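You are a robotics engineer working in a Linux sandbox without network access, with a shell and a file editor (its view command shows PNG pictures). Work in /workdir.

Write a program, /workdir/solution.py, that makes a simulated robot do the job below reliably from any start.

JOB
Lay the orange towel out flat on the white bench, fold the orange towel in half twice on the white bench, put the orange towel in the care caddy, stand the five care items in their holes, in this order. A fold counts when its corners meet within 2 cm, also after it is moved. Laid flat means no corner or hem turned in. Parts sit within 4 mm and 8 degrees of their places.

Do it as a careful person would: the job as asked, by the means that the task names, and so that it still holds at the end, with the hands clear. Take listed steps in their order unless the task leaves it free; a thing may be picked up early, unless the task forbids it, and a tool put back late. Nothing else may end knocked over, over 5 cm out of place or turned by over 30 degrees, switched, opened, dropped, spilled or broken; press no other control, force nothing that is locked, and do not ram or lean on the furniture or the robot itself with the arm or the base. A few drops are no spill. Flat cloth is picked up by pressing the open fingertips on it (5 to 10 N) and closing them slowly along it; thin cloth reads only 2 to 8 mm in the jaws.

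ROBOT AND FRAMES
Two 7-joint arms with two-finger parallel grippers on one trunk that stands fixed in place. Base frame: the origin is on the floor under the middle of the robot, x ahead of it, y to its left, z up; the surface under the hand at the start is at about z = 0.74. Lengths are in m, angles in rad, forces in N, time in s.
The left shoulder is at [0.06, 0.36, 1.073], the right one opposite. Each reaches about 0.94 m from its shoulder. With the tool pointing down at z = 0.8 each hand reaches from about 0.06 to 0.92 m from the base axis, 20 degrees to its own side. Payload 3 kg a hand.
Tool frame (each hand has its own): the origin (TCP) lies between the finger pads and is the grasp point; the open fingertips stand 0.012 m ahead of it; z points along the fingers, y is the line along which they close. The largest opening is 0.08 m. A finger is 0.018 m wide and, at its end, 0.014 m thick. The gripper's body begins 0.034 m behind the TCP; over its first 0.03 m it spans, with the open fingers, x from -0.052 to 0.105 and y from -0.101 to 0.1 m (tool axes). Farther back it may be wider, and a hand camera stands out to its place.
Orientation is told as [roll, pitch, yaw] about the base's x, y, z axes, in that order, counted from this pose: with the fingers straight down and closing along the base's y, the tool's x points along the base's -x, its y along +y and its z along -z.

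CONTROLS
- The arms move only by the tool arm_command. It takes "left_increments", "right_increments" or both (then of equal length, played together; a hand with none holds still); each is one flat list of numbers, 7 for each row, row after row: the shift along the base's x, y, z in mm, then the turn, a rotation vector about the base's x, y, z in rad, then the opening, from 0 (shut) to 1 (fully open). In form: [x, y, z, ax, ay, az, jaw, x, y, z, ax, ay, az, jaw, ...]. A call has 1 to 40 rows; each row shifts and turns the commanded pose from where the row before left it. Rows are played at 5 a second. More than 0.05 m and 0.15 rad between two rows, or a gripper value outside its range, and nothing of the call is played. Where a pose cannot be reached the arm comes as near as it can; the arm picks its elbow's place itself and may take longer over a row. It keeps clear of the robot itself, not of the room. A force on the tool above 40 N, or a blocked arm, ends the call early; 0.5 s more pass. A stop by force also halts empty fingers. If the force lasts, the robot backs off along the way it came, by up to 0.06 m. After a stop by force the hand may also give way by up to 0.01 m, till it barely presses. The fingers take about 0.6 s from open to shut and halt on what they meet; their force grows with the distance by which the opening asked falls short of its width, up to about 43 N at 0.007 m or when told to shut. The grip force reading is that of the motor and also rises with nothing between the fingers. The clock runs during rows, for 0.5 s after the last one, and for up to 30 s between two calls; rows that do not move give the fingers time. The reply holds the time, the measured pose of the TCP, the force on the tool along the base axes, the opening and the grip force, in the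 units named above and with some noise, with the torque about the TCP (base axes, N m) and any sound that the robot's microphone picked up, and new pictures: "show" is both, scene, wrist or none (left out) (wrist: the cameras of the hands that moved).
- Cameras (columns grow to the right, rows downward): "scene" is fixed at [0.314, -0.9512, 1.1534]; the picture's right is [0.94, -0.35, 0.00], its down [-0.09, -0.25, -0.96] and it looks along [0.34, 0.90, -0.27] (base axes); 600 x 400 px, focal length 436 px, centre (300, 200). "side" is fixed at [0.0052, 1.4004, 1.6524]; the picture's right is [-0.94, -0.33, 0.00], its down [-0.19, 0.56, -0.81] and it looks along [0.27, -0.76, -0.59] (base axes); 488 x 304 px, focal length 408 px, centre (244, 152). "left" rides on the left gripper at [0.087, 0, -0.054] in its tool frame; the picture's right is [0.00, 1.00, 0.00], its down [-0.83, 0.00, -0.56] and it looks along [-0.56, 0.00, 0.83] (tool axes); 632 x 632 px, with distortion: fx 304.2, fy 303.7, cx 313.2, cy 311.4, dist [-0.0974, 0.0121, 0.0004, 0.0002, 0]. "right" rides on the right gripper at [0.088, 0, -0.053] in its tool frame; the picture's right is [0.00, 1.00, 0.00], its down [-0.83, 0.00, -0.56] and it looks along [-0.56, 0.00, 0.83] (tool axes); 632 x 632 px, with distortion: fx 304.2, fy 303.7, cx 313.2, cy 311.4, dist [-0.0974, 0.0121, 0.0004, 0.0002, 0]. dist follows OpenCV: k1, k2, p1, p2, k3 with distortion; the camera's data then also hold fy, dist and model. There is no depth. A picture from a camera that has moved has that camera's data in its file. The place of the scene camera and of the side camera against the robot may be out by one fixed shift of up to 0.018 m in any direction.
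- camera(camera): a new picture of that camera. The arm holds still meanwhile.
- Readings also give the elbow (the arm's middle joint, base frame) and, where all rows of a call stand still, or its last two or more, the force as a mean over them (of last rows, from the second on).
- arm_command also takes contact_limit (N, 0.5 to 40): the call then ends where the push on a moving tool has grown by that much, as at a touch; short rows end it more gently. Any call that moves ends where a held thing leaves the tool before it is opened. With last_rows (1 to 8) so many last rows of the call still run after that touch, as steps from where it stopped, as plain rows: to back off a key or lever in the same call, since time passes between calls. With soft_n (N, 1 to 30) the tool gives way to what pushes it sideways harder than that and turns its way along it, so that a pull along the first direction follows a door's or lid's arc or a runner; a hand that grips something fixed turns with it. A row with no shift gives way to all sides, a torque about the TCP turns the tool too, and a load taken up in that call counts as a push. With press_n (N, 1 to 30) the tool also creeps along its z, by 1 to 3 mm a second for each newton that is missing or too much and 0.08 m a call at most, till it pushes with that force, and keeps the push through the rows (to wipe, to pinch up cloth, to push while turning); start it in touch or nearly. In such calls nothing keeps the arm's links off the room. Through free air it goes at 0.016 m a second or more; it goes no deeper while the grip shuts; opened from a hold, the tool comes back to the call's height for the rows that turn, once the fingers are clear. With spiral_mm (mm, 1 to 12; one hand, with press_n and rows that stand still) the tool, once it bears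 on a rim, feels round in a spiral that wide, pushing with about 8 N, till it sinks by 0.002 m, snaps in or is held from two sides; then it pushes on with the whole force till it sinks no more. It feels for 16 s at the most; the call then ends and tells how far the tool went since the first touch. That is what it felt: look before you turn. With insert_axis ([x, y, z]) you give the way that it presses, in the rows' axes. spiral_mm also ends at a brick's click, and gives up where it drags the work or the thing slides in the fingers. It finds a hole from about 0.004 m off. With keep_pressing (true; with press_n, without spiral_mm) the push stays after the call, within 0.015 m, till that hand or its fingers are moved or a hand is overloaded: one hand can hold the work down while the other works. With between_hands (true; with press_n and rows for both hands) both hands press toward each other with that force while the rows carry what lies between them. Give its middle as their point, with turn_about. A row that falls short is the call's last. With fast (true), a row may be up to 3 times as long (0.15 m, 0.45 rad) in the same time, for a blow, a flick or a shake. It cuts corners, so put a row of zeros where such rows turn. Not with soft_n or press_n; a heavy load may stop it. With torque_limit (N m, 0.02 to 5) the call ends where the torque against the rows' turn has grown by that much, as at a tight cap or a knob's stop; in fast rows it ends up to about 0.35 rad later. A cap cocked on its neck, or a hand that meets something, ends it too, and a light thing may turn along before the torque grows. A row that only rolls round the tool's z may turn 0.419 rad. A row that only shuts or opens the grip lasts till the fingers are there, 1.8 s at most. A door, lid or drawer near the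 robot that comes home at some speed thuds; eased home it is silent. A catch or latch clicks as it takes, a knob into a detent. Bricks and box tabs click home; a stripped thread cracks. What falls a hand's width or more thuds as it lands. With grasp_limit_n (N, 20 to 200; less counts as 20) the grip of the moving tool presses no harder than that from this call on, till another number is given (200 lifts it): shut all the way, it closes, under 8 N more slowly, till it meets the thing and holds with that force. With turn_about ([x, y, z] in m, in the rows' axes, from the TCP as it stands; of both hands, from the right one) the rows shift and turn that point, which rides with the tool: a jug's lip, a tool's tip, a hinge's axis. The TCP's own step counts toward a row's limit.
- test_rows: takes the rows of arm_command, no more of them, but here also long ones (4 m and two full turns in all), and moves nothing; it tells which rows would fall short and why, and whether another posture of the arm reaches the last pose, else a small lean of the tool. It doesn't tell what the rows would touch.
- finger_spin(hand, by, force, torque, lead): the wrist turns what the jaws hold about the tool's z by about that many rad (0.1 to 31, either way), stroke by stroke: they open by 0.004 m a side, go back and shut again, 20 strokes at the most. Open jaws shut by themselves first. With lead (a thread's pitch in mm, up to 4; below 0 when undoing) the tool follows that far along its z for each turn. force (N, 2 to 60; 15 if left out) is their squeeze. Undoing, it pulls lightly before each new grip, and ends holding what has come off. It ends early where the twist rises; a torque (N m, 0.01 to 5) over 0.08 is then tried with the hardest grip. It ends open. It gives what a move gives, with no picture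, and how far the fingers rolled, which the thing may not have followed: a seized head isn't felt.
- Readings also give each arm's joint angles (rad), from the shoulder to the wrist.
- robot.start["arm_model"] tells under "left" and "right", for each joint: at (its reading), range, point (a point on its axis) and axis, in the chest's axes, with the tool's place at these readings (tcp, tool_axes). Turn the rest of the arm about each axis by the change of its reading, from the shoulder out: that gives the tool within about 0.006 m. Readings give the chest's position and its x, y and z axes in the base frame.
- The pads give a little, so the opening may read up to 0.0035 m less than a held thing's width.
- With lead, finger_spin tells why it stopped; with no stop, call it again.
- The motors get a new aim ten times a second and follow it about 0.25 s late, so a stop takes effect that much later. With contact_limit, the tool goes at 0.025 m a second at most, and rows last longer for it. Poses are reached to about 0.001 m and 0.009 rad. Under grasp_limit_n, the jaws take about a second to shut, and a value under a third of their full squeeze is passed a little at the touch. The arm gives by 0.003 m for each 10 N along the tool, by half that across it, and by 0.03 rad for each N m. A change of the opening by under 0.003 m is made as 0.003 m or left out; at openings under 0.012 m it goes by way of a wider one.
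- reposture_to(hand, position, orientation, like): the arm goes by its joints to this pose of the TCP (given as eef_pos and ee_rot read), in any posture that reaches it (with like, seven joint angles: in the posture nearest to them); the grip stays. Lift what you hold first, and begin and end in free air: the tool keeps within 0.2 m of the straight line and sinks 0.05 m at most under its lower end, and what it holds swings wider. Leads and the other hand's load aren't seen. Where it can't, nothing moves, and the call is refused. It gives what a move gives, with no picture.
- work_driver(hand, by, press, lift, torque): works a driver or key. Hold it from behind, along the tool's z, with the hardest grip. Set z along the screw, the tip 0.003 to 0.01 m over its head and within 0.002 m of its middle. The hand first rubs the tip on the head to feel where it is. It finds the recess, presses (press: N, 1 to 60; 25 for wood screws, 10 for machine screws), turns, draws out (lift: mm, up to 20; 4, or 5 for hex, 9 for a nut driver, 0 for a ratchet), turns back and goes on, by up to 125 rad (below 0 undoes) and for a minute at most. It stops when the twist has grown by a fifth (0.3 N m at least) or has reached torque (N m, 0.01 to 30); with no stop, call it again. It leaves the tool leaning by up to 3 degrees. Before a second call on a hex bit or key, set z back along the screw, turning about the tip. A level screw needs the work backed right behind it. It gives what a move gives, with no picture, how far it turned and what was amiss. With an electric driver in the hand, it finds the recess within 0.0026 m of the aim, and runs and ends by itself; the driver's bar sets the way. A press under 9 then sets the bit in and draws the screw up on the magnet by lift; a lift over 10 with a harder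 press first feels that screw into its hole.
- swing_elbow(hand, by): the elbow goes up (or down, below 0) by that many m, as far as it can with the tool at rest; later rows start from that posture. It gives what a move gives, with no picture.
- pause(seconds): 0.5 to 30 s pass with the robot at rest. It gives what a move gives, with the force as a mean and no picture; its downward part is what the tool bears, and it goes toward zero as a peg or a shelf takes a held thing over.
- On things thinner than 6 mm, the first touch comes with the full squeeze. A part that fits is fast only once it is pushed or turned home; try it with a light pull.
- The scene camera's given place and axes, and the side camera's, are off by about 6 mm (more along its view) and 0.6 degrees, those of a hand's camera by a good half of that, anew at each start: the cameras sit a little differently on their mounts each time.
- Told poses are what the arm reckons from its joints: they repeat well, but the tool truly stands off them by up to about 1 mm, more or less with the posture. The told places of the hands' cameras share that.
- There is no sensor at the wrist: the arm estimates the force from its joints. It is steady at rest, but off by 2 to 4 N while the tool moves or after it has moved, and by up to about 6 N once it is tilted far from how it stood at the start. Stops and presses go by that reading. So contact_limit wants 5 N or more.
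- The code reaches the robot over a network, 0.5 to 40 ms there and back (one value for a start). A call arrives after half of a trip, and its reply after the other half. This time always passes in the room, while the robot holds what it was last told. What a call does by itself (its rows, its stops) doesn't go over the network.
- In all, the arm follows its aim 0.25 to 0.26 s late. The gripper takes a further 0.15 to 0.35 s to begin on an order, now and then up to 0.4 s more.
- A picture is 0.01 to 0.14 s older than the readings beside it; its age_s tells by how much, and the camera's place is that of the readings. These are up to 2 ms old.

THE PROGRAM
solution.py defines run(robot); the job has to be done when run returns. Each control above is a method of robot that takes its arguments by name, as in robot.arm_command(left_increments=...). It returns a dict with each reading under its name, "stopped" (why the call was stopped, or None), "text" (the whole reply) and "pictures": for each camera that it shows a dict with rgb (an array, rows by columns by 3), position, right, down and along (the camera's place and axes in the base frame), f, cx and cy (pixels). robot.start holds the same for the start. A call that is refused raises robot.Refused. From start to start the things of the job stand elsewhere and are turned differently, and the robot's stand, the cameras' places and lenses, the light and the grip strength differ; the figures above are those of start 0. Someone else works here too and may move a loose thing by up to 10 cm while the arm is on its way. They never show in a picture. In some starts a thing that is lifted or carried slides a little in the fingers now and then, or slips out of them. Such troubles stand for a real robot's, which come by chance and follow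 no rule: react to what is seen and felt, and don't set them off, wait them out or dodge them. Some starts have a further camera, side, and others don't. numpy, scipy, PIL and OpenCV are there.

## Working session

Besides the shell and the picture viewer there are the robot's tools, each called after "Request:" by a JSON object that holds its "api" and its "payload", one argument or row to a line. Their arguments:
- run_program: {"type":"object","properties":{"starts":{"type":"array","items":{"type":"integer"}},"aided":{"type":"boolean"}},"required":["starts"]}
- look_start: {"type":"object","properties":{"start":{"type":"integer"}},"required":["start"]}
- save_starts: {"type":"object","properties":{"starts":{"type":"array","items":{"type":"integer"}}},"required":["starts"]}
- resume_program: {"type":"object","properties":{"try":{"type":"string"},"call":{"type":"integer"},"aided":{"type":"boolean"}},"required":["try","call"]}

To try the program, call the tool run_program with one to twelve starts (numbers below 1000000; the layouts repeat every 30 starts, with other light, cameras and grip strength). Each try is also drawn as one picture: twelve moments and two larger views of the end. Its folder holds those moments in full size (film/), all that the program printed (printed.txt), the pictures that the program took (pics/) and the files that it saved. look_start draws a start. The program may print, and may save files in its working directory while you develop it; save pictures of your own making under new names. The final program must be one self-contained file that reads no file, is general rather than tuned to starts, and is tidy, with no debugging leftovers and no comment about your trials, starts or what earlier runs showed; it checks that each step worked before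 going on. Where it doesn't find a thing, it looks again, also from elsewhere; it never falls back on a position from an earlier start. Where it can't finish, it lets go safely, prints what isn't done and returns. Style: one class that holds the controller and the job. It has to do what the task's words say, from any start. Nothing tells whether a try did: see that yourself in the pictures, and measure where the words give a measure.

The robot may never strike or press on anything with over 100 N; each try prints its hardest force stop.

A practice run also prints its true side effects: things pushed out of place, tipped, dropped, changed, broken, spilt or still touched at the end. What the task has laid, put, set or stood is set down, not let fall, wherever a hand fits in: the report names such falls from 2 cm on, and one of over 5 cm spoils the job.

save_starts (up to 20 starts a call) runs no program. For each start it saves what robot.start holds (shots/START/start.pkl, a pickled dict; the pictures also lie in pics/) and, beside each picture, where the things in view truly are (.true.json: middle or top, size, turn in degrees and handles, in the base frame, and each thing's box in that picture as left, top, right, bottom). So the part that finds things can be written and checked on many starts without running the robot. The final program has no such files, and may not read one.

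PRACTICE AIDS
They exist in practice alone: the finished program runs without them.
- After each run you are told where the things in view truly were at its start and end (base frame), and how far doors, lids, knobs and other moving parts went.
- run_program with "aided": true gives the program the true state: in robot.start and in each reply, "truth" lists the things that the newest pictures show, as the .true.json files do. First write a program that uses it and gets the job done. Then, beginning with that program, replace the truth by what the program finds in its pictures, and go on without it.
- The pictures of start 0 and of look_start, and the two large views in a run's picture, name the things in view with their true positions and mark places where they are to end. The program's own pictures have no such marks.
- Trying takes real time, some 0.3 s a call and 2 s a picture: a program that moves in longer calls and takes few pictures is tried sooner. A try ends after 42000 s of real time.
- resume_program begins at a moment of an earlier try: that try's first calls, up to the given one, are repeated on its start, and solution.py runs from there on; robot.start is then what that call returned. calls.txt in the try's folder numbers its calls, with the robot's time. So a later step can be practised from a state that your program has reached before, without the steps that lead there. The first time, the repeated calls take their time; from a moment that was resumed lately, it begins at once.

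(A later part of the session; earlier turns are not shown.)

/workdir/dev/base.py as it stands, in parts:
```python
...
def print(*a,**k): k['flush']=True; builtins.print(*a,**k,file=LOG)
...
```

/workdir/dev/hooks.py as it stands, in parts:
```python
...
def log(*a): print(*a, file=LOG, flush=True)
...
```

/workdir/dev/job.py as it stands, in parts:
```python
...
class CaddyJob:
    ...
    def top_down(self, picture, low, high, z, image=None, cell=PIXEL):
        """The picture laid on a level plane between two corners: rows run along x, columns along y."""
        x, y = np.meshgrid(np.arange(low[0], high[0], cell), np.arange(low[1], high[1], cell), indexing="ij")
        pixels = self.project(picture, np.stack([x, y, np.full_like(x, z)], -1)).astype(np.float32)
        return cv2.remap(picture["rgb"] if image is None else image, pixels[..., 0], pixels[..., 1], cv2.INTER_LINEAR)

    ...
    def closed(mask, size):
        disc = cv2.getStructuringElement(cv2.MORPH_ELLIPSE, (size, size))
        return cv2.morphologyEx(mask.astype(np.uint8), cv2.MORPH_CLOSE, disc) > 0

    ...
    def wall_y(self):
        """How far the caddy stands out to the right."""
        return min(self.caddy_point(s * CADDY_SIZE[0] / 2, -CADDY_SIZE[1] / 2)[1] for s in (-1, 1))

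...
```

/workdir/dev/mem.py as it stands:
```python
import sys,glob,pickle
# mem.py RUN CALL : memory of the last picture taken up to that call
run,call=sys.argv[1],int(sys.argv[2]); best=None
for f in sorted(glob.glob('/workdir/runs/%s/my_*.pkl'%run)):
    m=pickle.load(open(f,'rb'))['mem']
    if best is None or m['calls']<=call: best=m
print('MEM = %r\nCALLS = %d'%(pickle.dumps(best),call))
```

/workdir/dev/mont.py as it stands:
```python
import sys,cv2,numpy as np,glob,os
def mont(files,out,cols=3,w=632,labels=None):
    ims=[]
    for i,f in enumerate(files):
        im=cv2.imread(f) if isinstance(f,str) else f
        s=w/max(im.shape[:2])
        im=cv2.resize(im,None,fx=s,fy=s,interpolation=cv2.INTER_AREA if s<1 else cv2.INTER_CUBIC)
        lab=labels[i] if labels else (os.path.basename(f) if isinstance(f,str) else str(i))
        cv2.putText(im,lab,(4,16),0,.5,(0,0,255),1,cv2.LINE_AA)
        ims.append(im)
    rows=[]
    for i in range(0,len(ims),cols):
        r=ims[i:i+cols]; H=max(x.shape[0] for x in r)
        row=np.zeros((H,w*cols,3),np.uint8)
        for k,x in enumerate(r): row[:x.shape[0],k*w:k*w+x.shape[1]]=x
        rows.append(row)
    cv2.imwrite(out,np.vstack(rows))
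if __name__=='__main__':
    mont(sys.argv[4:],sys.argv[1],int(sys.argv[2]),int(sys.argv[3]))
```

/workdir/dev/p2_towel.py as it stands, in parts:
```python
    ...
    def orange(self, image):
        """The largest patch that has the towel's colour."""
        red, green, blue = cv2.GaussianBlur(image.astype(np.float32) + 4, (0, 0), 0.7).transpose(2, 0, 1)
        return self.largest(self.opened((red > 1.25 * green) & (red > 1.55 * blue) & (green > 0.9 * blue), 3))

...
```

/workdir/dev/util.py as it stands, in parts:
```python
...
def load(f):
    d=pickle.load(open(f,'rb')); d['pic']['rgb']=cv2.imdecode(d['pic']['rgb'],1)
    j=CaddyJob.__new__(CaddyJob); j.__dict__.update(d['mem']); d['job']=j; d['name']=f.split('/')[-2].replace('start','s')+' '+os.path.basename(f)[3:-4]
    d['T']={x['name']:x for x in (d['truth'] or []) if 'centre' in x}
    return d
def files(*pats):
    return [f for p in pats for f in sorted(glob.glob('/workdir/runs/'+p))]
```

```bash
cd /workdir/dev; cat p5_items.py; cat hooks.py; cat e30.py; cat build.sh
```

```text
    # ------------------------------------------------------------------ the care items in pictures

    @staticmethod
    def ring(width, square, centre=(0.0, 0.0), length=None):
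        """Points round a circle or a rectangle, with their outward normals: rows of x, y, nx, ny."""
        if not square:
            normals = toward(np.arange(32) * np.pi / 16).T
            return np.c_[centre + normals * width / 2, normals]
        half = np.array([length or width, width]) / 2
        normals = np.repeat([[1.0, 0.0], [0.0, 1.0], [-1.0, 0.0], [0.0, -1.0]], 8, axis=0)
        sideways = np.abs(normals[:, ::-1]) * np.tile(np.linspace(-0.8, 0.8, 8), 4)[:, None]
        return np.c_[centre + (normals + sideways) * half, normals]

    def fit_edges(self, picture, shape, z, xy, reach, angles):
        """Lays a shape's edges on those in the picture, within `reach` of xy: place, angle and how well they agree."""
        cell = 0.0005
        low = np.asarray(xy) - (np.linalg.norm(shape[:, :2], axis=1).max() + reach + 0.012)
        view = np.log(self.top_down(picture, low, 2 * np.asarray(xy) - low, z, cell=cell).astype(np.float32) + 12)

        def best(blur, xy, reach, step, angles):
            slopes = np.stack(np.gradient(cv2.GaussianBlur(view, (0, 0), blur), axis=(0, 1)), -1) * blur
            shifts = np.arange(-reach, reach + step / 2, step)
            places = xy + np.stack(np.meshgrid(shifts, shifts), -1).reshape(-1, 2)
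            found = []
            for angle in angles:
                turn = np.array([toward(angle), perp(toward(angle))])
                cells = np.rint((places[:, None] + shape[:, :2] @ turn - low) / cell).astype(int)
                across = np.einsum("pkcn,kn->pkc", slopes[cells[..., 0], cells[..., 1]], shape[:, 2:] @ turn)
                strength = np.linalg.norm(across, axis=2)
                scores = (strength / (strength + 0.05)).mean(1)
                found.append((scores.max(), angle, places[scores.argmax()]))
            return max(found, key=lambda one: one[0])

        _, angle, xy = best(2.5, xy, reach, 0.001, angles)
        spacing = angles[1] - angles[0] if len(angles) > 1 else 0.0
        score, angle, xy = best(1.3, xy, 0.001, 0.00025, np.unique(angle + spacing * np.linspace(-0.8, 0.8, 9)))
        return xy, angle, score

    def hole(self, item):
        return self.caddy_point(HOLE_ALONG, item.hole[0])

    def on_rack(self, point):
        offset, along = point[:2] - self.caddy_point(HOLE_ALONG, 0), self.caddy["along"]
        return abs(offset @ along) < 0.04 and abs(cross(along, offset)) < CADDY_SIZE[1] / 2 + 0.005

    def find_rack(self, picture):
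        """Corrects the caddy's place by the rims of the holes and the rack's long sides."""
        near, far = np.subtract(RACK_ALONG, HOLE_ALONG)
        sides = [(x, y, 1.0, 0.0) for x in (near, far) for y in np.linspace(-0.1, 0.1, 20)]
        shape = np.vstack([self.ring(item.hole[1], item.square, (0.0, item.hole[0])) for item in ITEMS] + [sides])
        xy, angle, score = self.fit_edges(picture, shape, RACK_Z, self.caddy_point(HOLE_ALONG, 0), 0.012,
                                          heading(self.caddy["along"]) + np.linspace(-0.06, 0.06, 7))
        if score < 0.25:
            return False
        self.caddy = {"middle": xy - HOLE_ALONG * toward(angle), "along": toward(angle)}
        return True

    def patches(self, picture, item):
        """How much each pixel looks like the middle of the item's telltale patch, and the best sight lines to it."""
        tone = np.log(self.balanced(picture))
        colours = np.dstack([tone[..., 0] - tone[..., 1], tone[..., 2] - tone[..., 1], tone.max(2)])
        match = ((colours > item.low) & (colours < item.high)).all(2).astype(np.float32)
        match[385:] = 0
        size = picture["f"] * item.parts[-1][2] / (picture["position"][2] - BENCH_Z - item.mark)
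        likeness = cv2.GaussianBlur(match, (0, 0), size / 3) - cv2.GaussianBlur(match, (0, 0), size)
        peaks = np.argwhere((likeness > 0.15) & (likeness >= cv2.dilate(likeness, np.ones((11, 11)))))
        peaks = peaks[np.argsort(-likeness[tuple(peaks.T)])[:10]]
        lines = self.sight_lines(picture, peaks[:, ::-1]) @ picture["axes"] if len(peaks) else []
        return likeness, [unit(line) for line in lines]

    def locate(self, item, pictures):
        """The place of the item's telltale patch, where sight lines from two pictures meet; or None."""
        if item is BRUSH:       # black bristles do not show against the rack, but the wooden handle does
            axis = [[*self.hole(item), RACK_Z + z] for z in (0.005, 0.01, 0.015)]
            shown = [self.balanced(p)[tuple(self.pixels(p, axis).T[::-1])] for p in pictures[:3]]
            if all(np.median(colours[:, 0] / colours[:, 2]) > 1.4 for colours in shown[:2]):
                return np.r_[self.hole(item), FLOOR_Z + item.mark]
        seen = [(picture, *self.patches(picture, item)) for picture in pictures]
        best, best_score = None, 0.7
        for (first, _, lines), (second, _, others) in combinations(seen, 2):
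            for a, b in product(lines, others):
                s, t = np.linalg.lstsq(np.c_[a, -b], second["position"] - first["position"], rcond=None)[0]
                ends = first["position"] + s * a, second["position"] + t * b
                point = np.mean(ends, axis=0)
                if (dist(*ends) > 0.006 or not BENCH_Z < point[2] < RACK_Z + item.mark + 0.01
                        or point[0] < self.near_x - 0.03 or point[1] < self.right_y - 0.03
                        or (item is BRUSH and point[2] < RACK_Z + 0.04 and self.on_rack(point))):
                    continue
                votes = sorted(likeness[tuple(self.pixels(picture, point)[::-1])] for picture, likeness, _ in seen)
                if sum(votes[-3:]) > best_score:
                    best, best_score = point, sum(votes[-3:])
        return best

    def find_items(self):
        """The caddy and every item that can be found, looking from more places while one is missing."""
        self.park("right")
        pictures, places = [], {}
        views = ((0.2, 0.6), (0.13, 0.74), (0.22, 0.84), (0.3, 0.66), (0.12, 0.5), (0.16, 0.98), (0.4, 0.8), (0.15, 0.33))
        for dx, dy in views:
            pictures.append(self.look_down("left", (self.near_x + dx, self.right_y + dy), 0.4))
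            if len(pictures) == 1 and not self.find_rack(pictures[0]):
                self.look_for_caddy()
            if len(pictures) >= 3:
                found = {item: self.locate(item, pictures) for item in ITEMS if item not in places}
                places.update({item: point for item, point in found.items() if point is not None})
                if len(places) == len(ITEMS):
                    break
        return places

    def in_hole(self, item, mark):
        return dist(mark[:2], self.hole(item)) < 0.015 and -0.02 < mark[2] - item.mark - FLOOR_Z < 0.011

    @staticmethod
    def top_of(item, mark):
        """The top of an item if it stands: on the bench, on the stock board or on something higher."""
        foot = mark[2] - item.mark + 0.002
        return np.r_[mark[:2], (foot if foot > BOARD_Z + 0.007 else np.clip(foot, BENCH_Z, BOARD_Z)) + item.parts[-1][1]]

    def look_over(self, hand, point, yaw):
        """A picture from straight above a point."""
        camera = np.array([point[0], point[1], max(point[2] + 0.13, 0.95)])
        tcp = camera.copy()
        for _ in range(4):
            goal = self.aloft(hand, tcp, tcp[2], yaw)
            tcp += camera - goal[:3] - axes_of(goal) @ CAMERA
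        self.travel(hand, goal)
        return self.snap(hand)

    def look_at_item(self, hand, item, mark, yaw):
        """A close look: whether the item stands, the place of its top and its angle; None if it is not there."""
        top, (_, height, width) = self.top_of(item, mark), item.parts[-1]
        picture = self.look_over(hand, top, yaw)
        readings = []
        if mark[2] > BENCH_Z + item.mark - 0.018:
            angles = np.arange(18) * np.pi / 36 if item.square else [0.0]
            xy, angle, score = self.fit_edges(picture, self.ring(width, item.square), top[2] - 0.001, mark[:2], 0.011, angles)
            readings.append((score, True, np.r_[xy, top[2]], angle))
        if mark[2] < BENCH_Z + item.mark - 0.004 or self.on_rack(mark):
            patch = height / 2 if len(item.parts) == 1 else height - 0.007
            z = max(mark[2] + 0.002 - (width / 2 if item.square else 0.0), BENCH_Z + width / 2)
            shape = np.vstack([self.ring(w, True, ((a + b) / 2 - patch, 0.0), b - a) for a, b, w in item.parts])
            xy, angle, score = self.fit_edges(picture, shape, z + (width / 2 if item.square else 0.0), mark[:2], 0.008,
                                              np.arange(72) * np.pi / 36)
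            readings.append((score, False, np.r_[xy + (height - patch) * toward(angle), z], angle))
        score, *reading = max(readings, key=lambda one: one[0])
        return reading if score > 0.45 else None

    # ------------------------------------------------------------------ handling the care items

    def obstacles(self, places, but):
        """Points on the caddy's rim and on the other items."""
        rim = self.ring(CADDY_SIZE[1], True, length=CADDY_SIZE[0])[:, :2]
        rim = np.vstack([rim, rim * 1.25]).clip(-np.divide(CADDY_SIZE, 2), np.divide(CADDY_SIZE, 2))
        points = [[*self.caddy_point(*p), BENCH_Z + CADDY_HEIGHT] for p in rim]
        for item, mark in places.items():
            if item is not but:
                foot = min(self.top_of(item, mark)[2] - item.parts[-1][1], mark[2] - item.mark + 0.018)
                points += [[*p, foot + top] for _, top, width in item.parts
                           for p in self.ring(width, False, mark[:2])[::4, :2]]
        return np.array(points)

    @staticmethod
    def clearance(at, opening, points):
        """Room between points and the fingers, body and camera of a hand."""
        x, y, z = ((points - at[:3]) @ axes_of(at)).T
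        fingers = np.max([np.abs(x) - 0.012, np.abs(y) - opening / 2 - 0.016 - 1.5 * np.maximum(-z - 0.008, 0), z - TIP], 0)
        body = np.max([-0.052 - x, x - 0.105, np.abs(y) - 0.1, z + 0.034], 0)
        return float(np.minimum(fingers, body).min())

    def hand_for(self, item, point):
        """The hand that can stand upright at the point; if both can, one that also gets to the item's hole."""
        def slack(hand, xy):
            return 0.245 - abs(self.stretch(hand, xy, point[2]) - 0.46)

        return max(HANDS, key=lambda h: (slack(h, point) > 0, slack(h, self.hole(item)) > 0, h == "left", slack(h, point)))

    def grasp_pose(self, hand, item, top, places, angle=None):
        """The upright grasp with the most room round it, and that room. `angle` is that of a square item's sides."""
        middle = self.middle_yaw(hand, top)
        yaws = np.arange(-16, 16) * np.pi / 8 if angle is None else angle + np.arange(-5, 6) * np.pi / 2
        points = self.obstacles(places, item)
        grasps = [pose(top, top[2] - item.grip, yaw) for yaw in yaws if abs(yaw - middle) < 2.4]
        rooms = [self.clearance(at, item.parts[-1][2] + 0.024, points) for at in grasps]
        return max(zip(grasps, rooms), key=lambda pair: min(pair[1], 0.01) - 0.001 * abs(pair[0][5] - middle))

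    def holds(self, hand, item):
        return self.jaw[hand] == 0 and abs(self.width(hand) - item.parts[-1][2]) < 0.006

    def release(self, hand):
        """Opens the fingers a little and draws them straight back."""
        self.set_jaws([hand], min(self.width(hand) + 0.014, OPEN))
        at = self.here(hand)
        back = at - np.r_[0.04 * axes_of(at)[:, 2], 0, 0, 0]
        self.go(hand, back, back + [0, 0, 0.06, 0, 0, 0], step=0.02)

    def close_on(self, hand, item, at):
        """Goes in along the fingers, grips and lifts; False if the hand met something or holds nothing."""
        before = at - np.r_[0.03 * axes_of(at)[:, 2], 0, 0, 0]
        if self.go(hand, before + [0, 0, 0.02, 0, 0, 0], before, step=0.025) and self.go(
                hand, at, step=0.005, contact_limit=8):
            self.set_jaws([hand], 0.0)
        if self.holds(hand, item):
            self.go(hand, self.raised(hand, 0.035), step=0.012)
        if not self.holds(hand, item):
            self.release(hand)
        return self.holds(hand, item)

    def set_down(self, hand, foot, tilt=0.0):
        """Stands the held item, whose foot is that far under the TCP, on the free bench right of the caddy."""
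        wide = hand == "right" and tilt != 0
        xy = np.array([self.near_x + 0.2, self.wall_y() - 0.25] if wide else [self.near_x + 0.1, self.wall_y() - 0.08])
        yaw = self.azimuth(hand, xy) - SIDE[hand] * np.pi / 2
        self.travel(hand, pose(xy, 0.87 + foot, yaw), 0.87 + foot)
        self.go(hand, *[tilted(xy, z + foot, yaw, tilt) for z in (0.85, BENCH_Z + 0.02)], step=0.03)
        self.go(hand, self.raised(hand, -0.04), step=0.005, contact_limit=6)
        self.release(hand)

    def set_upright(self, item, top, angle, places):
        """Takes a lying item near its top, turns it upright and stands it on the bench."""
        foot = item.parts[-1][1] - 0.009
        spot, z = top[:2] - 0.009 * toward(angle), max(top[2] + 0.002, BENCH_Z + 0.017)
        points, opening = self.obstacles(places, item), item.parts[-1][2] + 0.02
        options = []
        for hand, (side, lean) in product(HANDS, ((-1, 0.65), (1, 0.3), (1, 0.0))):
            middle = self.middle_yaw(hand, spot)
            at = tilted(spot, z, middle + wrap(heading(-side * toward(angle)) - middle), side * lean)
            outward = at[3:5] @ toward(self.azimuth(hand, spot))
            if (0.215 < self.stretch(hand, spot, z, outward) < 0.7 and abs(at[5] - middle) < 2.6
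                    and (side > 0 or foot > 0.068)):
                options.append((min(self.clearance(at, opening, points), 0.008) + 0.003 * lean, hand, at, side * lean - side * np.pi / 2))
        for _, hand, at, tilt in sorted(options, key=lambda option: -option[0]):
            self.park(OTHER[hand], far=True)
            self.jaw[hand] = opening
            if self.travel(hand, at + [0, 0, 0.14, 0, 0, 0], 0.93) and self.close_on(hand, item, at):
                self.set_down(hand, foot, tilt)
                return

    def insert(self, hand, item):
        """Carries the held item to the rack and lowers it into its hole; False if it still holds it outside."""
        foot = item.parts[-1][1] - item.grip

        def over(xy, z):
            return self.aloft(hand, xy, z + foot, heading(self.caddy["along"]) - SIDE[hand] * np.pi / 2)

        def seated():
            return self.here(hand)[2] - foot < FLOOR_Z + 0.009

        self.travel(hand, over(self.caddy_point(0.065, -SIDE[hand] * 0.075), 0.85), 0.85 + foot)
        if not (self.holds(hand, item) and self.find_rack(self.snap(hand))):
            return False
        for spiral in (4, 7):
            self.go(hand, over(self.hole(item), 0.85), over(self.hole(item), RACK_Z + 0.009), step=0.025, rest=1)
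            if not self.holds(hand, item):
                return False
            self.go(hand, over(self.hole(item), FLOOR_Z - 0.003), step=0.005, contact_limit=6)
            for options in ({}, {"spiral_mm": spiral}):
                if not seated():
                    self.play({hand: [[0] * 7] * 10}, press_n=8, **options)
            if seated():
                self.release(hand)
                return True
            self.go(hand, self.raised(hand, 0.03), step=0.015)
        return False

    def stand(self, item, places):
        """One go at an item; True if it was felt to sink into its hole."""
        top = self.top_of(item, places[item])
        hand = self.hand_for(item, top)
        self.park(OTHER[hand], far=True)
        self.jaw[hand] = item.parts[-1][2] + 0.024
        reading = self.look_at_item(hand, item, places[item], self.grasp_pose(hand, item, top, places)[0][5])
        if reading is None:
            return False
        stands, top, angle = reading
        if not stands:
            self.set_upright(item, top, angle, places)
        elif self.close_on(hand, item, self.grasp_pose(hand, item, top, places, angle if item.square else None)[0]):
            if self.stretch(hand, self.hole(item), top[2]) < 0.705 and self.insert(hand, item):
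                return True
            if self.holds(hand, item):
                self.set_down(hand, item.parts[-1][1] - item.grip)
            else:
                self.release(hand)
        return False

    def stand_items(self):
        """Stands the items in their holes and checks after each where they all are."""
        tries, seated = dict.fromkeys(ITEMS, 0), dict.fromkeys(ITEMS, False)
        while True:
            places = self.find_items()
            left = [item for item in ITEMS if not (seated[item] and item in places and self.in_hole(item, places[item]))]
            if not left:
                return
            tops = {item: self.top_of(item, places[item]) for item in left if item in places and tries[item] < 6}
            if not tops:
                raise Unfinished("not in its hole: " + ", ".join(item.name for item in left))
            roomy = [item for item, top in tops.items()
                     if self.grasp_pose(self.hand_for(item, top), item, top, places)[1] > 0.003]
            item = (roomy or list(tops))[0]
            tries[item] += 1
            seated[item] = self.stand(item, places)



# ======== development wrapper ========
import pickle, time, sys, traceback
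np.set_printoptions(precision=3, suppress=True, linewidth=200)
LOG = open('log.txt', 'w')
def log(*a): print(*a, file=LOG, flush=True)
def short(v):
    if isinstance(v, Item): return v.name.split()[0]
        if 'rgb' in v: return '<pic>'
        if 'fault' in v: return 'tip%s a%.0f f%.1f l%.3f/%.3f' % (v['point'], v['angle'], v['fault'], *v['lengths'])
        return '{' + ', '.join('%s: %s' % (short(k), short(x)) for k, x in v.items()) + '}'
    if isinstance(v, np.ndarray): return str(v) if v.size < 13 else '<%s>' % (v.shape,)
    if isinstance(v, (list, tuple)): return '(' + ', '.join(short(x) for x in v) + ')'
    if isinstance(v, float): return '%.4f' % v
    return str(v)
class Dev(CaddyJob):
    n = 0; calls = 0; truth = None; t0 = time.time()
    def __init__(self, robot):
        if 'arm_model' not in robot.start:
            robot.start['arm_model'] = {h: {'point': [[0.06, 0.36 * SIDE[h], 0]] * 2} for h in HANDS}
        CaddyJob.__init__(self, robot)
        if 'MEM' in globals() and robot.start['time_s'] > 1:
            self.__dict__.update({k: v for k, v in pickle.loads(MEM).items() if k not in ('jaw', 'n', 'calls')})
            self.calls = CALLS
            self.jaw = {h: 0.0 if self.width(h) < 0.012 else min(self.width(h), OPEN) for h in HANDS}
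    def view(self, cam, name):
        p = self.call('camera', camera=cam)['pictures'][cam]; self.n += 1
        cv2.imwrite('my_%03d_%s_%s.png' % (self.n, cam, name), p['rgb'][:, :, ::-1]); t = self.thing('orange towel')
        log('   VIEW', self.n, '#%d' % self.calls, cam, name, t and (t['own_corners'], t['lies_open']))
    def call(self, control, **a):
        r = CaddyJob.call(self, control, **a); self.calls += 1; s = self.state
        if r.get('truth'): self.truth = r['truth']
        if control != 'camera':
            hs = [h for h in HANDS if h + '_increments' in a or a.get('hand') == h] or HANDS
            opt = {k: v for k, v in a.items() if 'increments' not in k}
            log('      #%d t=%.1f' % (self.calls, s['time_s']), *['%s%s F%s w%.4f g%.0f' % (h[0], self.here(h), s[h + '_force'], self.width(h), s[h + '_gripper_force']) for h in hs], opt or '', 'Q', *[np.round(s[h + '_joint angles'], 2) for h in hs])
            ex = [l for l in r['text'].split('\n') if l.strip() and not l.startswith(('time_s', 'left_', 'right_', 'chest ', 'left joints allow', 'right joints allow', 'stops so far'))]
            if ex: log('      TEXT', ex)
        return r
    def find_items(self):
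        places = CaddyJob.find_items(self); T = {x['name']: x for x in (self.truth or []) if 'centre' in x}
        log('ERRS', *['%s%s' % (i.name[:4], (1000 * (p - [*T[i.name]['centre'][:2], T[i.name]['foot_top_z'][0] + i.mark])).round(0).astype(int) if i.name in T else p) for i, p in places.items()], 'CADDY', 'care caddy' in T and (1000 * (self.caddy['middle'] - T['care caddy']['centre'][:2])).round(1))
        return places
    def thing(self, name):
        l = [x for x in (self.truth or []) if x['name'] == name]
        return l[-1] if l else None
    def snap(self, hand):
        p = CaddyJob.snap(self, hand); self.n += 1; f = sys._getframe(1)
        while f.f_code.co_name in ('look_down', 'w', 'look_at_towel', 'limited', '<listcomp>', '<genexpr>', 'look_over'): f = f.f_back
        q = dict(p); q['rgb'] = cv2.imencode('.png', p['rgb'])[1]
        pickle.dump(dict(pic=q, truth=self.truth, hand=hand, poses={h: self.here(h) for h in HANDS}, widths={h: self.width(h) for h in HANDS},
                         mem={k: v for k, v in self.__dict__.items() if k not in ('robot', 'state', 'truth')}), open('my_%03d_%s_%s.pkl' % (self.n, hand[0], f.f_code.co_name), 'wb'))
        t = self.thing('orange towel')
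        log('   PIC', self.n, '#%d' % self.calls, hand, f.f_code.co_name, t and (t['own_corners'], t['lies_open']))
        return p
def traced(name):
    fn = getattr(CaddyJob, name)
    def w(self, *a, **k):
        quiet = name in QUIET
        if not quiet: log('>', name, *[short(x) for x in a if not (isinstance(x, dict) and len(x) > 2 and isinstance(next(iter(x)), Item))], short(k) if k else '')
        r = fn(self, *a, **k)
        log('<', name, short(r), *(['w=%.4f' % self.width(a[0])] if name == 'pinch' else []), *([] if quiet else ['t=%.0f #%d real=%.0f' % (self.state['time_s'], self.calls, time.time() - self.t0)]))
        return r
    setattr(Dev, name, w)
QUIET = 'near_hem end_now hem_middle hem_line lies_on_top fit_edges next_corner best_hem lies_flat calibrate find_bench find_caddy'.split()
for _n in QUIET + 'stand insert set_upright set_down close_on take_lowest lowest_point open_out spread take take_fold smooth fold_lengthwise fold_across stow slide_to_edge take_end take_middle take_diagonal lay_flat'.split() + globals().get('MORE', []):
    if hasattr(CaddyJob, _n): traced(_n)
def run(robot):
    job = Dev(robot)
    try:
        globals().get('experiment', Dev.run)(job)
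    except Exception:
        log(traceback.format_exc()); print(traceback.format_exc().strip().split('\n')[-1])
    log('END', short({k: v for k, v in job.__dict__.items() if k in ('mount', 'near_x', 'right_y', 'caddy')}))
def tstate(job, name, cam='right'):
    if cam: job.call('camera', camera=cam)
    t = job.thing('orange towel')
    if not t: return
    T = np.array(t['own_corners']); job.T0 = getattr(job, 'T0', None)
    if name == 'flat':
        job.T0 = [np.argmax(T[:, :2] @ d) for d in ([-1, 1], [-1, -1], [1, -1], [1, 1])]
    T = T[job.T0 or [0, 1, 2, 3]]; m = lambda a, b: '%s=%.0f' % ((1000 * (T[a] - T[b])).round().astype(int), 1000 * dist(T[a], T[b]))
    log('STATE', name, 'L', m(0, 3), 'R', m(1, 2), 'in', m(1, 0), 'out', m(2, 3), 'z', (1000 * (T[:, 2] - .741)).round().astype(int), 'w %.1f %.1f' % (1000 * job.width('left'), 1000 * job.width('right')), '|', T[:, :2].ravel())
def experiment(job):
    lf, fo = Dev.lay_flat, Dev.folded
    def lay_flat(self):
        o = lf(self); tstate(self, 'flat', None); print('flat at %.0f' % self.state['time_s']); return o
    def folded(self, length, layers):
        self.measured = None; o = fo(self, length, layers); tstate(self, 'fold%d' % layers, None)
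        T = np.array(self.thing('orange towel')['own_corners'])[self.T0]
        e = max(dist(T[a], T[b]) for a, b in (((0, 3), (1, 2)) if layers == 2 else combinations(range(4), 2)))
        log('CHECK', layers, 'worst %.0f' % (1000 * e), self.measured, o is not None); print('layers', layers, 'worst %.0f' % (1000 * e), o is not None)
        if layers > 2: self.look_down('right', T[3, :2], 0.17)
        return o
    Dev.lay_flat, Dev.folded = lay_flat, folded
    job.run()
#!/bin/bash
# build.sh [experiment.py|-] [RUN CALL]  |  build.sh final
cd /workdir/dev
cat p[0-9]_*.py > job.py
if [ "$1" = final ]; then cp job.py ../solution.py; else
  cat job.py hooks.py > ../solution.py
  if [ -n "$1" -a "$1" != - ]; then cat $1 >> ../solution.py; fi
  if [ -n "$2" ]; then python3 mem.py $2 $3 >> ../solution.py; fi
fi
python3 -m py_compile ../solution.py && echo built; date
```

```bash
cd /workdir/runs; for d in 062_start*; do [ -d $d ] && { echo $d; grep -h "^STATE fold" $d/log.txt | cut -d'|' -f1 | cut -c7-; }; done; cat ../dev/t24.py; cat ../dev/util.py
```

```text
062_start450
fold2 L [  1   6 -12]=13 R [-6  1 -4]=7 in [  -3 -393    9]=393 out [   4 -388    1]=388 z [ 0  9 13 12] w 79.9 79.9 
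fold4 L [-4  0 -3]=5 R [-7 -3  1]=8 in [-4  0  6]=7 out [-1  3  2]=4 z [0 6 5 3] w 79.9 79.7 
fold6 L [-5  8  6]=11 R [-7  2 -1]=7 in [-5  1 -6]=8 out [-3  7  1]=8 z [13  7  8  7] w 79.9 79.7 
062_start451
fold2 L [-23 -26   0]=35 R [ -6 -10 -13]=17 in [  22 -366    2]=367 out [   5 -382   15]=382 z [ 0  2 15  0] w 79.9 79.9 
fold4 L [-29 -32   0]=43 R [-5  4 11]=13 in [26 28 15]=41 out [ 2 -8  4]=9 z [ 0 15  4  0] w 79.9 79.9 
fold6 L [-30 -25   6]=40 R [  1   2 -10]=10 in [ 23  33 -21]=45 out [-8  6 -5]=11 z [25  4 14 19] w 79.9 79.9 
062_start452
fold2 L [-3 -3 -1]=4 R [-8 -5  4]=10 in [  -6 -395    4]=395 out [  -1 -393   -1]=393 z [0 4 0 1] w 80.0 79.8 
fold4 L [-3 -4 -2]=5 R [-3  3 -2]=5 in [-6 -3 10]=12 out [ -6 -10  10]=15 z [ 0 10 12  2] w 80.0 79.6 
fold6 L [-3 -1  3]=4 R [-4  3  0]=5 in [-10   2  -8]=13 out [-9 -2 -5]=10 z [12  4  4  9] w 80.0 80.0 
062_start453
fold2 L [-6 -1 -4]=7 R [  0  -3 -17]=17 in [  -1 -395    3]=395 out [  -7 -393   16]=393 z [ 0  3 20  4] w 80.0 79.5 
fold4 L [-6 -1 -2]=6 R [ 0 -5 14]=15 in [-4 -6 17]=18 out [-10  -2   1]=10 z [ 0 17  3  2] w 80.0 80.0 
fold6 L [-1 -6  4]=7 R [-8 -2 -3]=9 in [ -9   0 -10]=13 out [-2 -4 -3]=5 z [14  4  7 10] w 80.0 80.0 
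062_start454
fold2 L [-34   2   0]=34 R [-33   0  -1]=33 in [   1 -397    0]=397 out [   0 -395    1]=395 z [0 0 1 0] w 79.4 79.8 
fold4 L [-33   1   0]=33 R [-22  -6  19]=30 in [ 11 -10  21]=26 out [ 0 -3  2]=4 z [ 0 21  2  0] w 79.4 80.2 
fold6 L [ 1 -9 18]=20 R [ -4 -29   0]=29 in [-10 -23 -21]=33 out [-5 -3 -3]=7 z [25  4  4  7] w 79.4 80.2 
062_start455
fold2 L [-4 -3 -1]=5 R [-7 -2  1]=7 in [   1 -393    1]=393 out [   4 -394   -1]=394 z [0 1 0 1] w 80.0 80.0 
fold4 L [-3 -2 -2]=4 R [-4  0  0]=4 in [-10  -4  10]=15 out [-9 -6  8]=13 z [ 0 10 10  2] w 80.0 80.0 
fold6 L [-3 -3  7]=8 R [-7  6  0]=9 in [-12   4 -12]=17 out [-8 -5 -5]=11 z [16  4  4  9] w 80.0 80.0 
062_start456
fold2 L [-9 -2 -1]=9 R [-7 -7  2]=10 in [   4 -397    2]=397 out [   2 -392   -1]=392 z [0 2 0 1] w 79.7 80.0 
fold4 L [-9 -2 -1]=9 R [-4  3 -2]=5 in [-1  2 11]=11 out [-6 -3 12]=14 z [ 0 11 13  1] w 79.7 80.0 
fold6 L [-2 -5  6]=8 R [-5  2  0]=5 in [ -4   5 -13]=14 out [-1 -2 -7]=7 z [17  4  4 11] w 79.7 80.0 
062_start458
fold2 L [-8  6  1]=10 R [-6  1 -3]=7 in [   0 -395   -2]=395 out [  -2 -390    2]=390 z [2 0 3 1] w 80.1 79.5 
fold4 L [-8  3  1]=9 R [-15 -16  19]=29 in [ -9 -19  27]=34 out [-2  0  9]=9 z [ 1 28  9  0] w 80.1 80.1 
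fold6 L [-2  1  1]=2 R [-5 -3 -1]=6 in [-9 -5 -8]=13 out [-6 -1 -6]=9 z [12  4  5 11] w 80.1 79.5 
062_start463
fold2 L [-6 -3 -2]=7 R [-11  -3  -9]=15 in [  -4 -396    0]=396 out [   1 -396    7]=396 z [0 0 9 2] w 80.0 80.0 
fold4 L [-6 -4 -2]=7 R [-8 -3  4]=9 in [-4 -7  7]=11 out [-2 -8  1]=8 z [0 7 3 2] w 80.0 79.6 
fold6 L [-7 -6 11]=14 R [-7 -1 -4]=8 in [ -8   4 -16]=18 out [-8 -1 -1]=8 z [20  4  8  9] w 80.0 80.0 
062_start468
fold2 L [-9  2 -8]=12 R [  3  -4 -16]=17 in [   2 -396    6]=396 out [ -10 -390   14]=390 z [ 0  6 22  8] w 79.8 80.2 
fold4 L [-11   1  -2]=11 R [-1 -3 12]=12 in [-1 -5 15]=16 out [-11  -1   1]=11 z [ 0 15  3  2] w 79.8 80.2 
fold6 L [ 1 -8  1]=8 R [-8  3 -2]=9 in [-12  10  -5]=16 out [-3 -1 -2]=4 z [13  8 10 12] w 79.8 80.2 
062_start470
fold2 L [-9 -1  1]=9 R [-10   3  -6]=12 in [  -5 -390   -1]=390 out [  -4 -394    6]=394 z [ 6  5 11  5] w 80.2 79.8 
fold4 L [-9 -1  0]=9 R [-12  -5   4]=14 in [-4  0  7]=8 out [-1  4  3]=5 z [1 8 4 1] w 80.2 79.4 
fold6 L [-6  0  1]=6 R [-5 -7 -3]=9 in [-1 -6 -6]=9 out [-2  1 -2]=3 z [13  7 10 12] w 80.2 80.2 
062_start472
fold2 L [-9  5 -8]=13 R [-12   9   0]=15 in [  -6 -388    5]=388 out [  -3 -392   -3]=392 z [ 4  9  9 12] w 79.8 80.0 
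fold4 L [-6  0 -1]=6 R [-7 -6  1]=9 in [ 3 -8  7]=11 out [ 4 -2  5]=7 z [0 7 6 1] w 79.8 79.9 
fold6 L [-3  3  1]=4 R [-7  0 -2]=7 in [-10   1  -3]=10 out [-6  4  0]=7 z [8 5 7 7] w 79.8 80.0 
import sys
from util import *
tiles = []
for f in files(sys.argv[1] + '*/my_*_folded.pkl'):
    d = load(f); p = d['pic']; j = d['job']
    if abs(d['poses']['right'][2] - 1.01) > 0.02: continue
    T = np.array(d['T']['orange towel']['own_corners'])
    if np.ptp(T[:, 1]) > 0.2: continue
    c = d['poses']['right'][:2] - [0.06, 0]; low = c - 0.12
    v = j.top_down(p, low, c + 0.12, 0.748).copy()
    for q in T: cv2.circle(v, tuple(np.rint((np.array(q[:2]) - low) / .001).astype(int)[::-1].tolist()), 2, (0, 0, 255), 1)
    v = np.ascontiguousarray(v[::-1, ::-1]); cv2.putText(v, d['name'][4:12], (2, 12), 0, 0.4, (0, 0, 0)); tiles.append(v[:240, :240])
print(len(tiles)); tiles = tiles[:24]; tiles += [tiles[0] * 0] * (-len(tiles) % 6)
cv2.imwrite('/workdir/v/a.png', np.vstack([np.hstack(tiles[i:i + 6]) for i in range(0, len(tiles), 6)])[:, :, ::-1])
import sys,glob,pickle,os,cv2,numpy as np
sys.path.insert(0,'/workdir/dev')
from mont import mont
from job import *
np.set_printoptions(precision=4,suppress=True,linewidth=200)
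def load(f):
    d=pickle.load(open(f,'rb')); d['pic']['rgb']=cv2.imdecode(d['pic']['rgb'],1)
    j=CaddyJob.__new__(CaddyJob); j.__dict__.update(d['mem']); d['job']=j; d['name']=f.split('/')[-2].replace('start','s')+' '+os.path.basename(f)[3:-4]
    d['T']={x['name']:x for x in (d['truth'] or []) if 'centre' in x}
    return d
def files(*pats):
    return [f for p in pats for f in sorted(glob.glob('/workdir/runs/'+p))]
```

```bash
cd /workdir/dev; cat > t25.py <<'EOF'
import sys
from util import *
tiles = []
for f in files(*[a + '*/my_*_folded.pkl' for a in sys.argv[2:]]):
    d = load(f); p = d['pic']; j = d['job']
    if abs(d['poses']['right'][2] - 1.01) > 0.02: continue
    T = np.array(d['T']['orange towel']['own_corners'])
    kind = 2 if np.ptp(T[:, 1]) > 0.2 else 6 if T[:, 1].mean() > j.wall_y() else 4
    if kind != int(sys.argv[1]): continue
    c = d['poses']['right'][:2] - [0.06, 0]; half = np.array([0.12, 0.22 if kind == 2 else 0.12]); low = c - half
    v = j.top_down(p, low, c + half, 0.74 + 0.0015 * kind).copy()
    shade = np.log(v[..., 0].astype(np.float32) + 4)
    dark = cv2.GaussianBlur(shade, (0, 0), 3) - cv2.GaussianBlur(shade, (0, 0), 0.8)
    dark *= cv2.distanceTransform(j.orange(v).astype(np.uint8), cv2.DIST_L2, 3) > 6
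    g = np.clip(128 + dark * 3000, 0, 255).astype(np.uint8)
    v = np.hstack([v[::-1, ::-1], np.dstack([g] * 3)[::-1, ::-1]])
    v = np.ascontiguousarray(v); cv2.putText(v, d['name'][4:12], (2, 12), 0, 0.4, (0, 0, 0)); tiles.append(v[:240, :int(4000 * half[1])])
n = 2 if sys.argv[1] == '2' else 3
print(len(tiles)); tiles = tiles[:12]; tiles += [tiles[0] * 0] * (-len(tiles) % n)
cv2.imwrite('/workdir/v/a.png', np.vstack([np.hstack(tiles[i:i + n]) for i in range(0, len(tiles), n)])[:, :, ::-1])
EOF
python3 t25.py 6 062
```

```text
12
```

View /workdir/v/a.png

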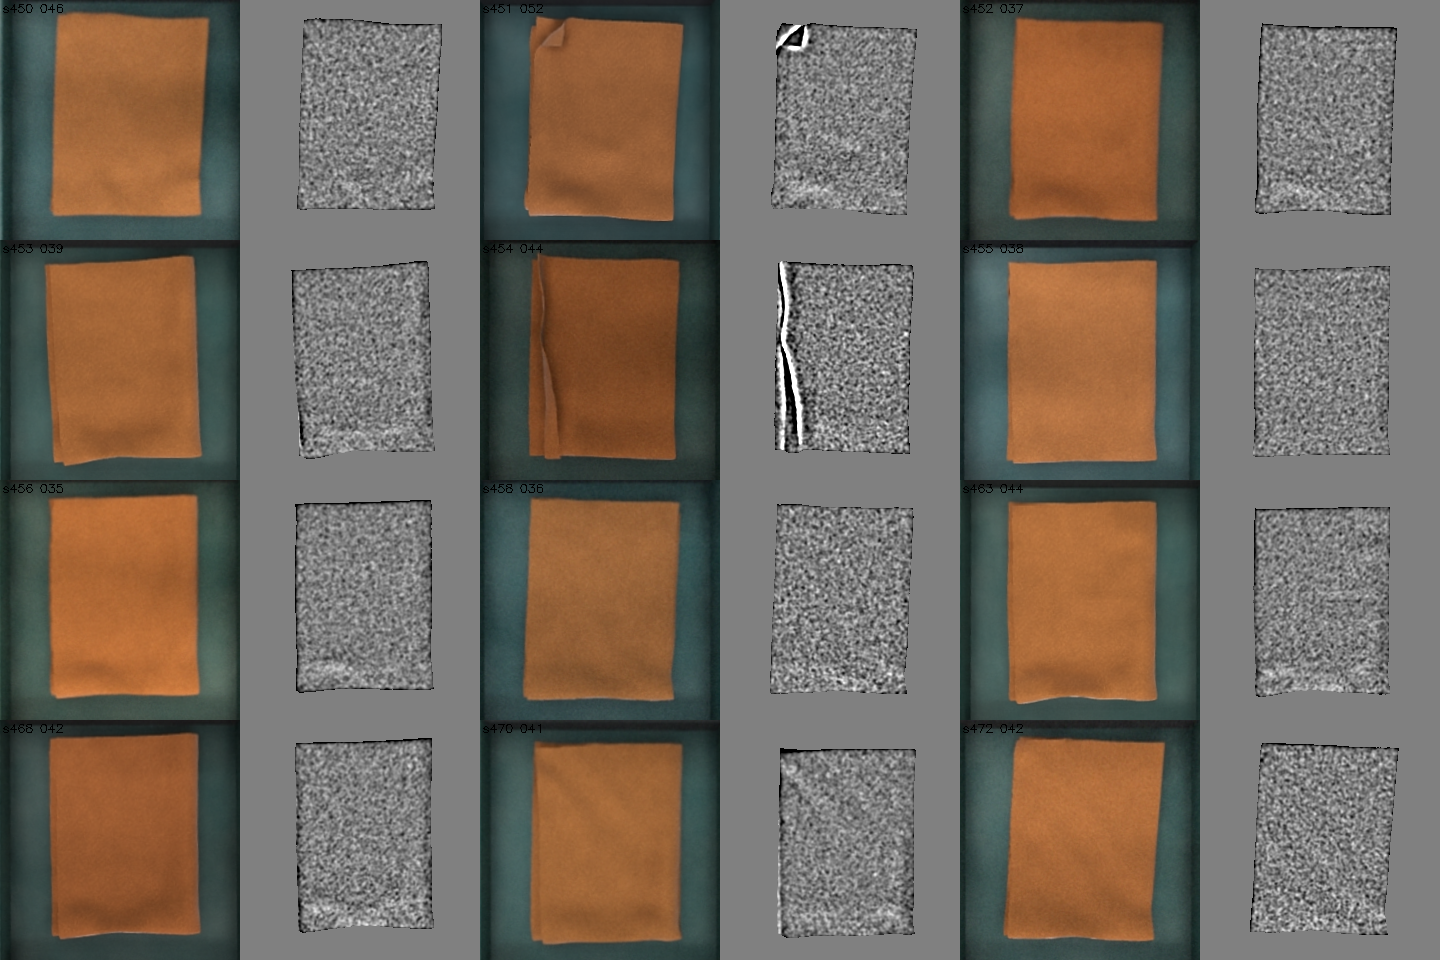

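```bash
cd /workdir/dev; python3 t25.py 4 062
```

```text
12
```

View /workdir/v/a.png

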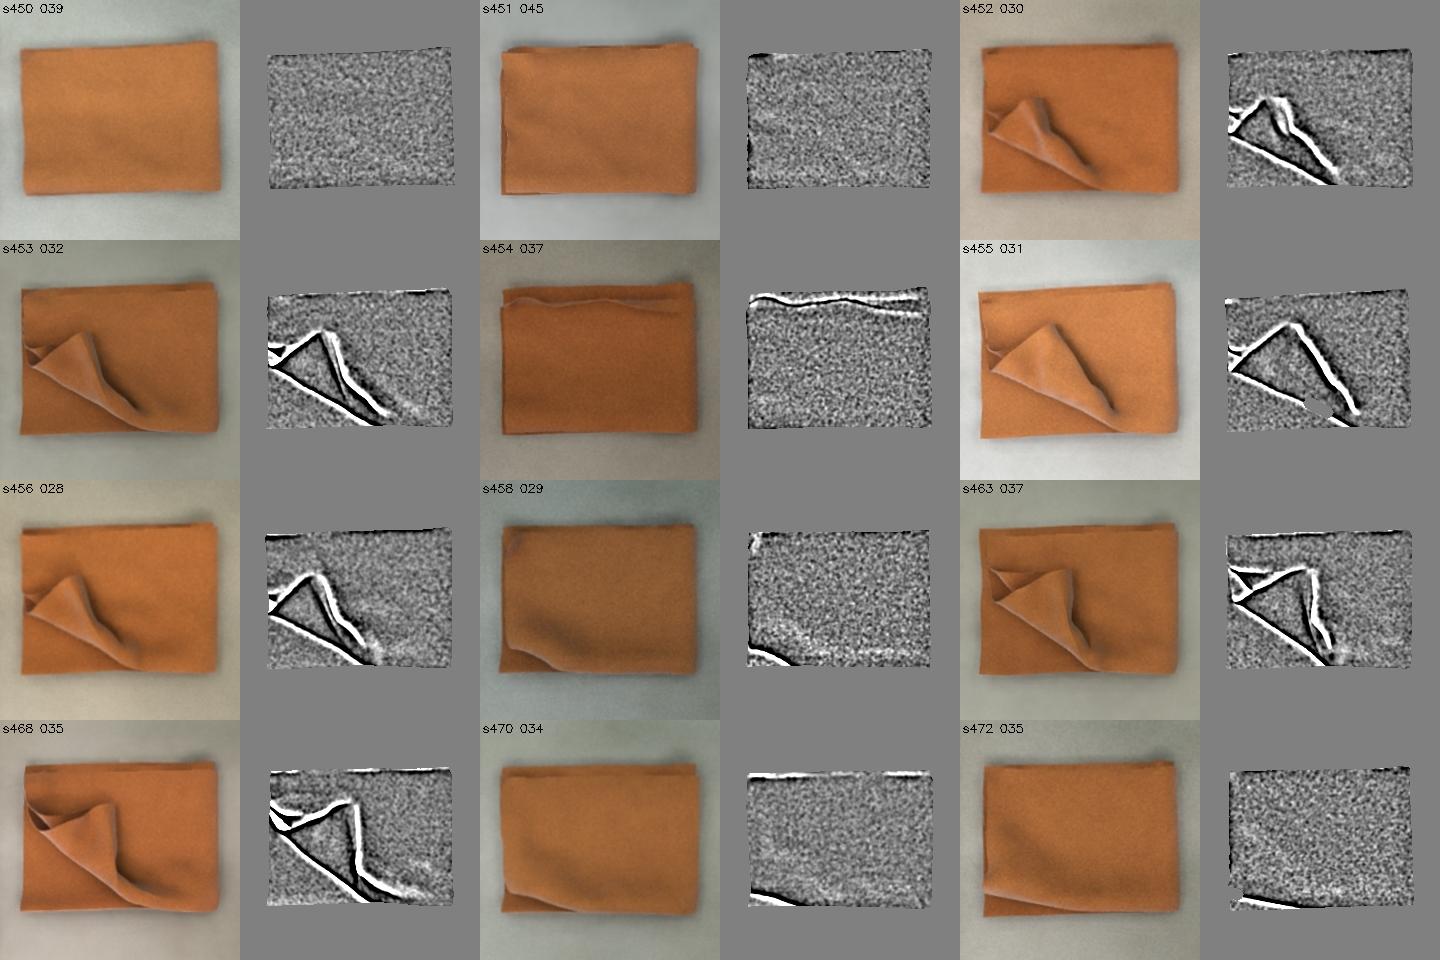

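```bash
cd /workdir/dev; cat > t26.py <<'EOF'
import sys
from util import *
out = []
for f in files(*[a + '*/my_*_folded.pkl' for a in sys.argv[1:]]):
    d = load(f); p = d['pic']; j = d['job']
    if abs(d['poses']['right'][2] - 1.01) > 0.02: continue
    T = np.array(d['T']['orange towel']['own_corners'])
    kind = 2 if np.ptp(T[:, 1]) > 0.2 else 6 if T[:, 1].mean() > j.wall_y() else 4
    c = d['poses']['right'][:2] - [0.06, 0]; half = np.array([0.14, 0.24]); low = c - half
    v = j.top_down(p, low, c + half, 0.74 + 0.0015 * kind).copy()
    shade = np.log(v[..., 0].astype(np.float32) + 4)
    dark = np.abs(cv2.GaussianBlur(shade, (0, 0), 2.5) - cv2.GaussianBlur(shade, (0, 0), 1.2))
    m = j.closed(j.orange(v), 15)
    depth = cv2.distanceTransform(m.astype(np.uint8), cv2.DIST_L2, 3)
    out.append('%d %s noise %.1f ' % (kind, d['name'][4:12], 1000 * np.median(dark[depth > 20])) + ' '.join('%d:%3.0f' % (k, 1000 * np.sort(dark[depth > k])[-12]) for k in (8, 10, 12, 14, 16, 20)))
print('\n'.join(sorted(out)))
EOF
python3 t26.py 062
```

```text
2 s450 033 noise 2.9 8: 17 10: 16 12: 16 14: 16 16: 16 20: 16
2 s451 039 noise 3.1 8: 16 10: 16 12: 16 14: 16 16: 16 20: 16
2 s452 024 noise 3.0 8: 17 10: 17 12: 16 14: 16 16: 16 20: 16
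2 s453 026 noise 3.0 8: 16 10: 16 12: 16 14: 16 16: 15 20: 15
2 s454 031 noise 3.8 8: 20 10: 20 12: 20 14: 20 16: 20 20: 20
2 s455 025 noise 3.2 8: 58 10: 58 12: 58 14: 55 16: 55 20: 19
2 s456 022 noise 2.9 8: 16 10: 15 12: 15 14: 15 16: 15 20: 15
2 s458 023 noise 3.7 8: 22 10: 22 12: 22 14: 21 16: 21 20: 21
2 s463 031 noise 3.2 8: 18 10: 18 12: 18 14: 18 16: 17 20: 17
2 s468 029 noise 3.0 8: 19 10: 19 12: 19 14: 19 16: 18 20: 18
2 s470 028 noise 2.8 8: 16 10: 16 12: 15 14: 15 16: 15 20: 15
2 s472 029 noise 3.9 8: 22 10: 22 12: 21 14: 21 16: 21 20: 21
4 s450 039 noise 2.9 8: 15 10: 15 12: 15 14: 15 16: 14 20: 14
4 s451 045 noise 3.2 8: 38 10: 18 12: 17 14: 17 16: 17 20: 16
4 s452 030 noise 4.2 8:110 10:108 12:108 14:108 16:108 20:108
4 s453 032 noise 4.5 8:155 10:155 12:155 14:155 16:155 20:155
4 s454 037 noise 4.1 8: 58 10: 58 12: 58 14: 55 16: 44 20: 35
4 s455 031 noise 4.9 8:146 10:146 12:146 14:146 16:146 20:146
4 s456 028 noise 4.0 8:119 10:119 12:119 14:119 16:119 20:119
4 s458 029 noise 4.0 8: 92 10: 90 12: 86 14: 86 16: 81 20: 61
4 s463 037 noise 4.7 8:126 10:126 12:126 14:126 16:122 20:119
4 s468 035 noise 4.5 8:213 10:213 12:213 14:213 16:213 20:211
4 s470 034 noise 3.0 8: 92 10: 84 12: 78 14: 72 16: 60 20: 15
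4 s472 035 noise 3.9 8: 83 10: 83 12: 78 14: 74 16: 63 20: 23
6 s450 046 noise 3.0 8: 16 10: 16 12: 16 14: 16 16: 16 20: 16
6 s451 052 noise 3.3 8: 76 10: 73 12: 71 14: 67 16: 62 20: 54
6 s452 037 noise 3.1 8: 17 10: 17 12: 16 14: 16 16: 16 20: 16
6 s453 039 noise 3.1 8: 27 10: 18 12: 16 14: 16 16: 16 20: 16
6 s454 044 noise 4.4 8: 91 10: 91 12: 91 14: 90 16: 88 20: 88
6 s455 038 noise 3.2 8: 18 10: 18 12: 18 14: 17 16: 17 20: 17
6 s456 035 noise 2.9 8: 15 10: 15 12: 15 14: 15 16: 15 20: 15
6 s458 036 noise 3.8 8: 22 10: 20 12: 20 14: 20 16: 20 20: 19
6 s463 044 noise 3.1 8: 18 10: 18 12: 17 14: 17 16: 17 20: 16
6 s468 042 noise 3.1 8: 20 10: 17 12: 17 14: 17 16: 17 20: 17
6 s470 041 noise 3.1 8: 37 10: 19 12: 17 14: 17 16: 17 20: 16
6 s472 042 noise 3.7 8: 19 10: 19 12: 19 14: 19 16: 19 20: 18
```

```bash
cd /workdir/dev; python3 t25.py 2 062_start455 062_start453 062_start468 062_start472
```

```text
4
```

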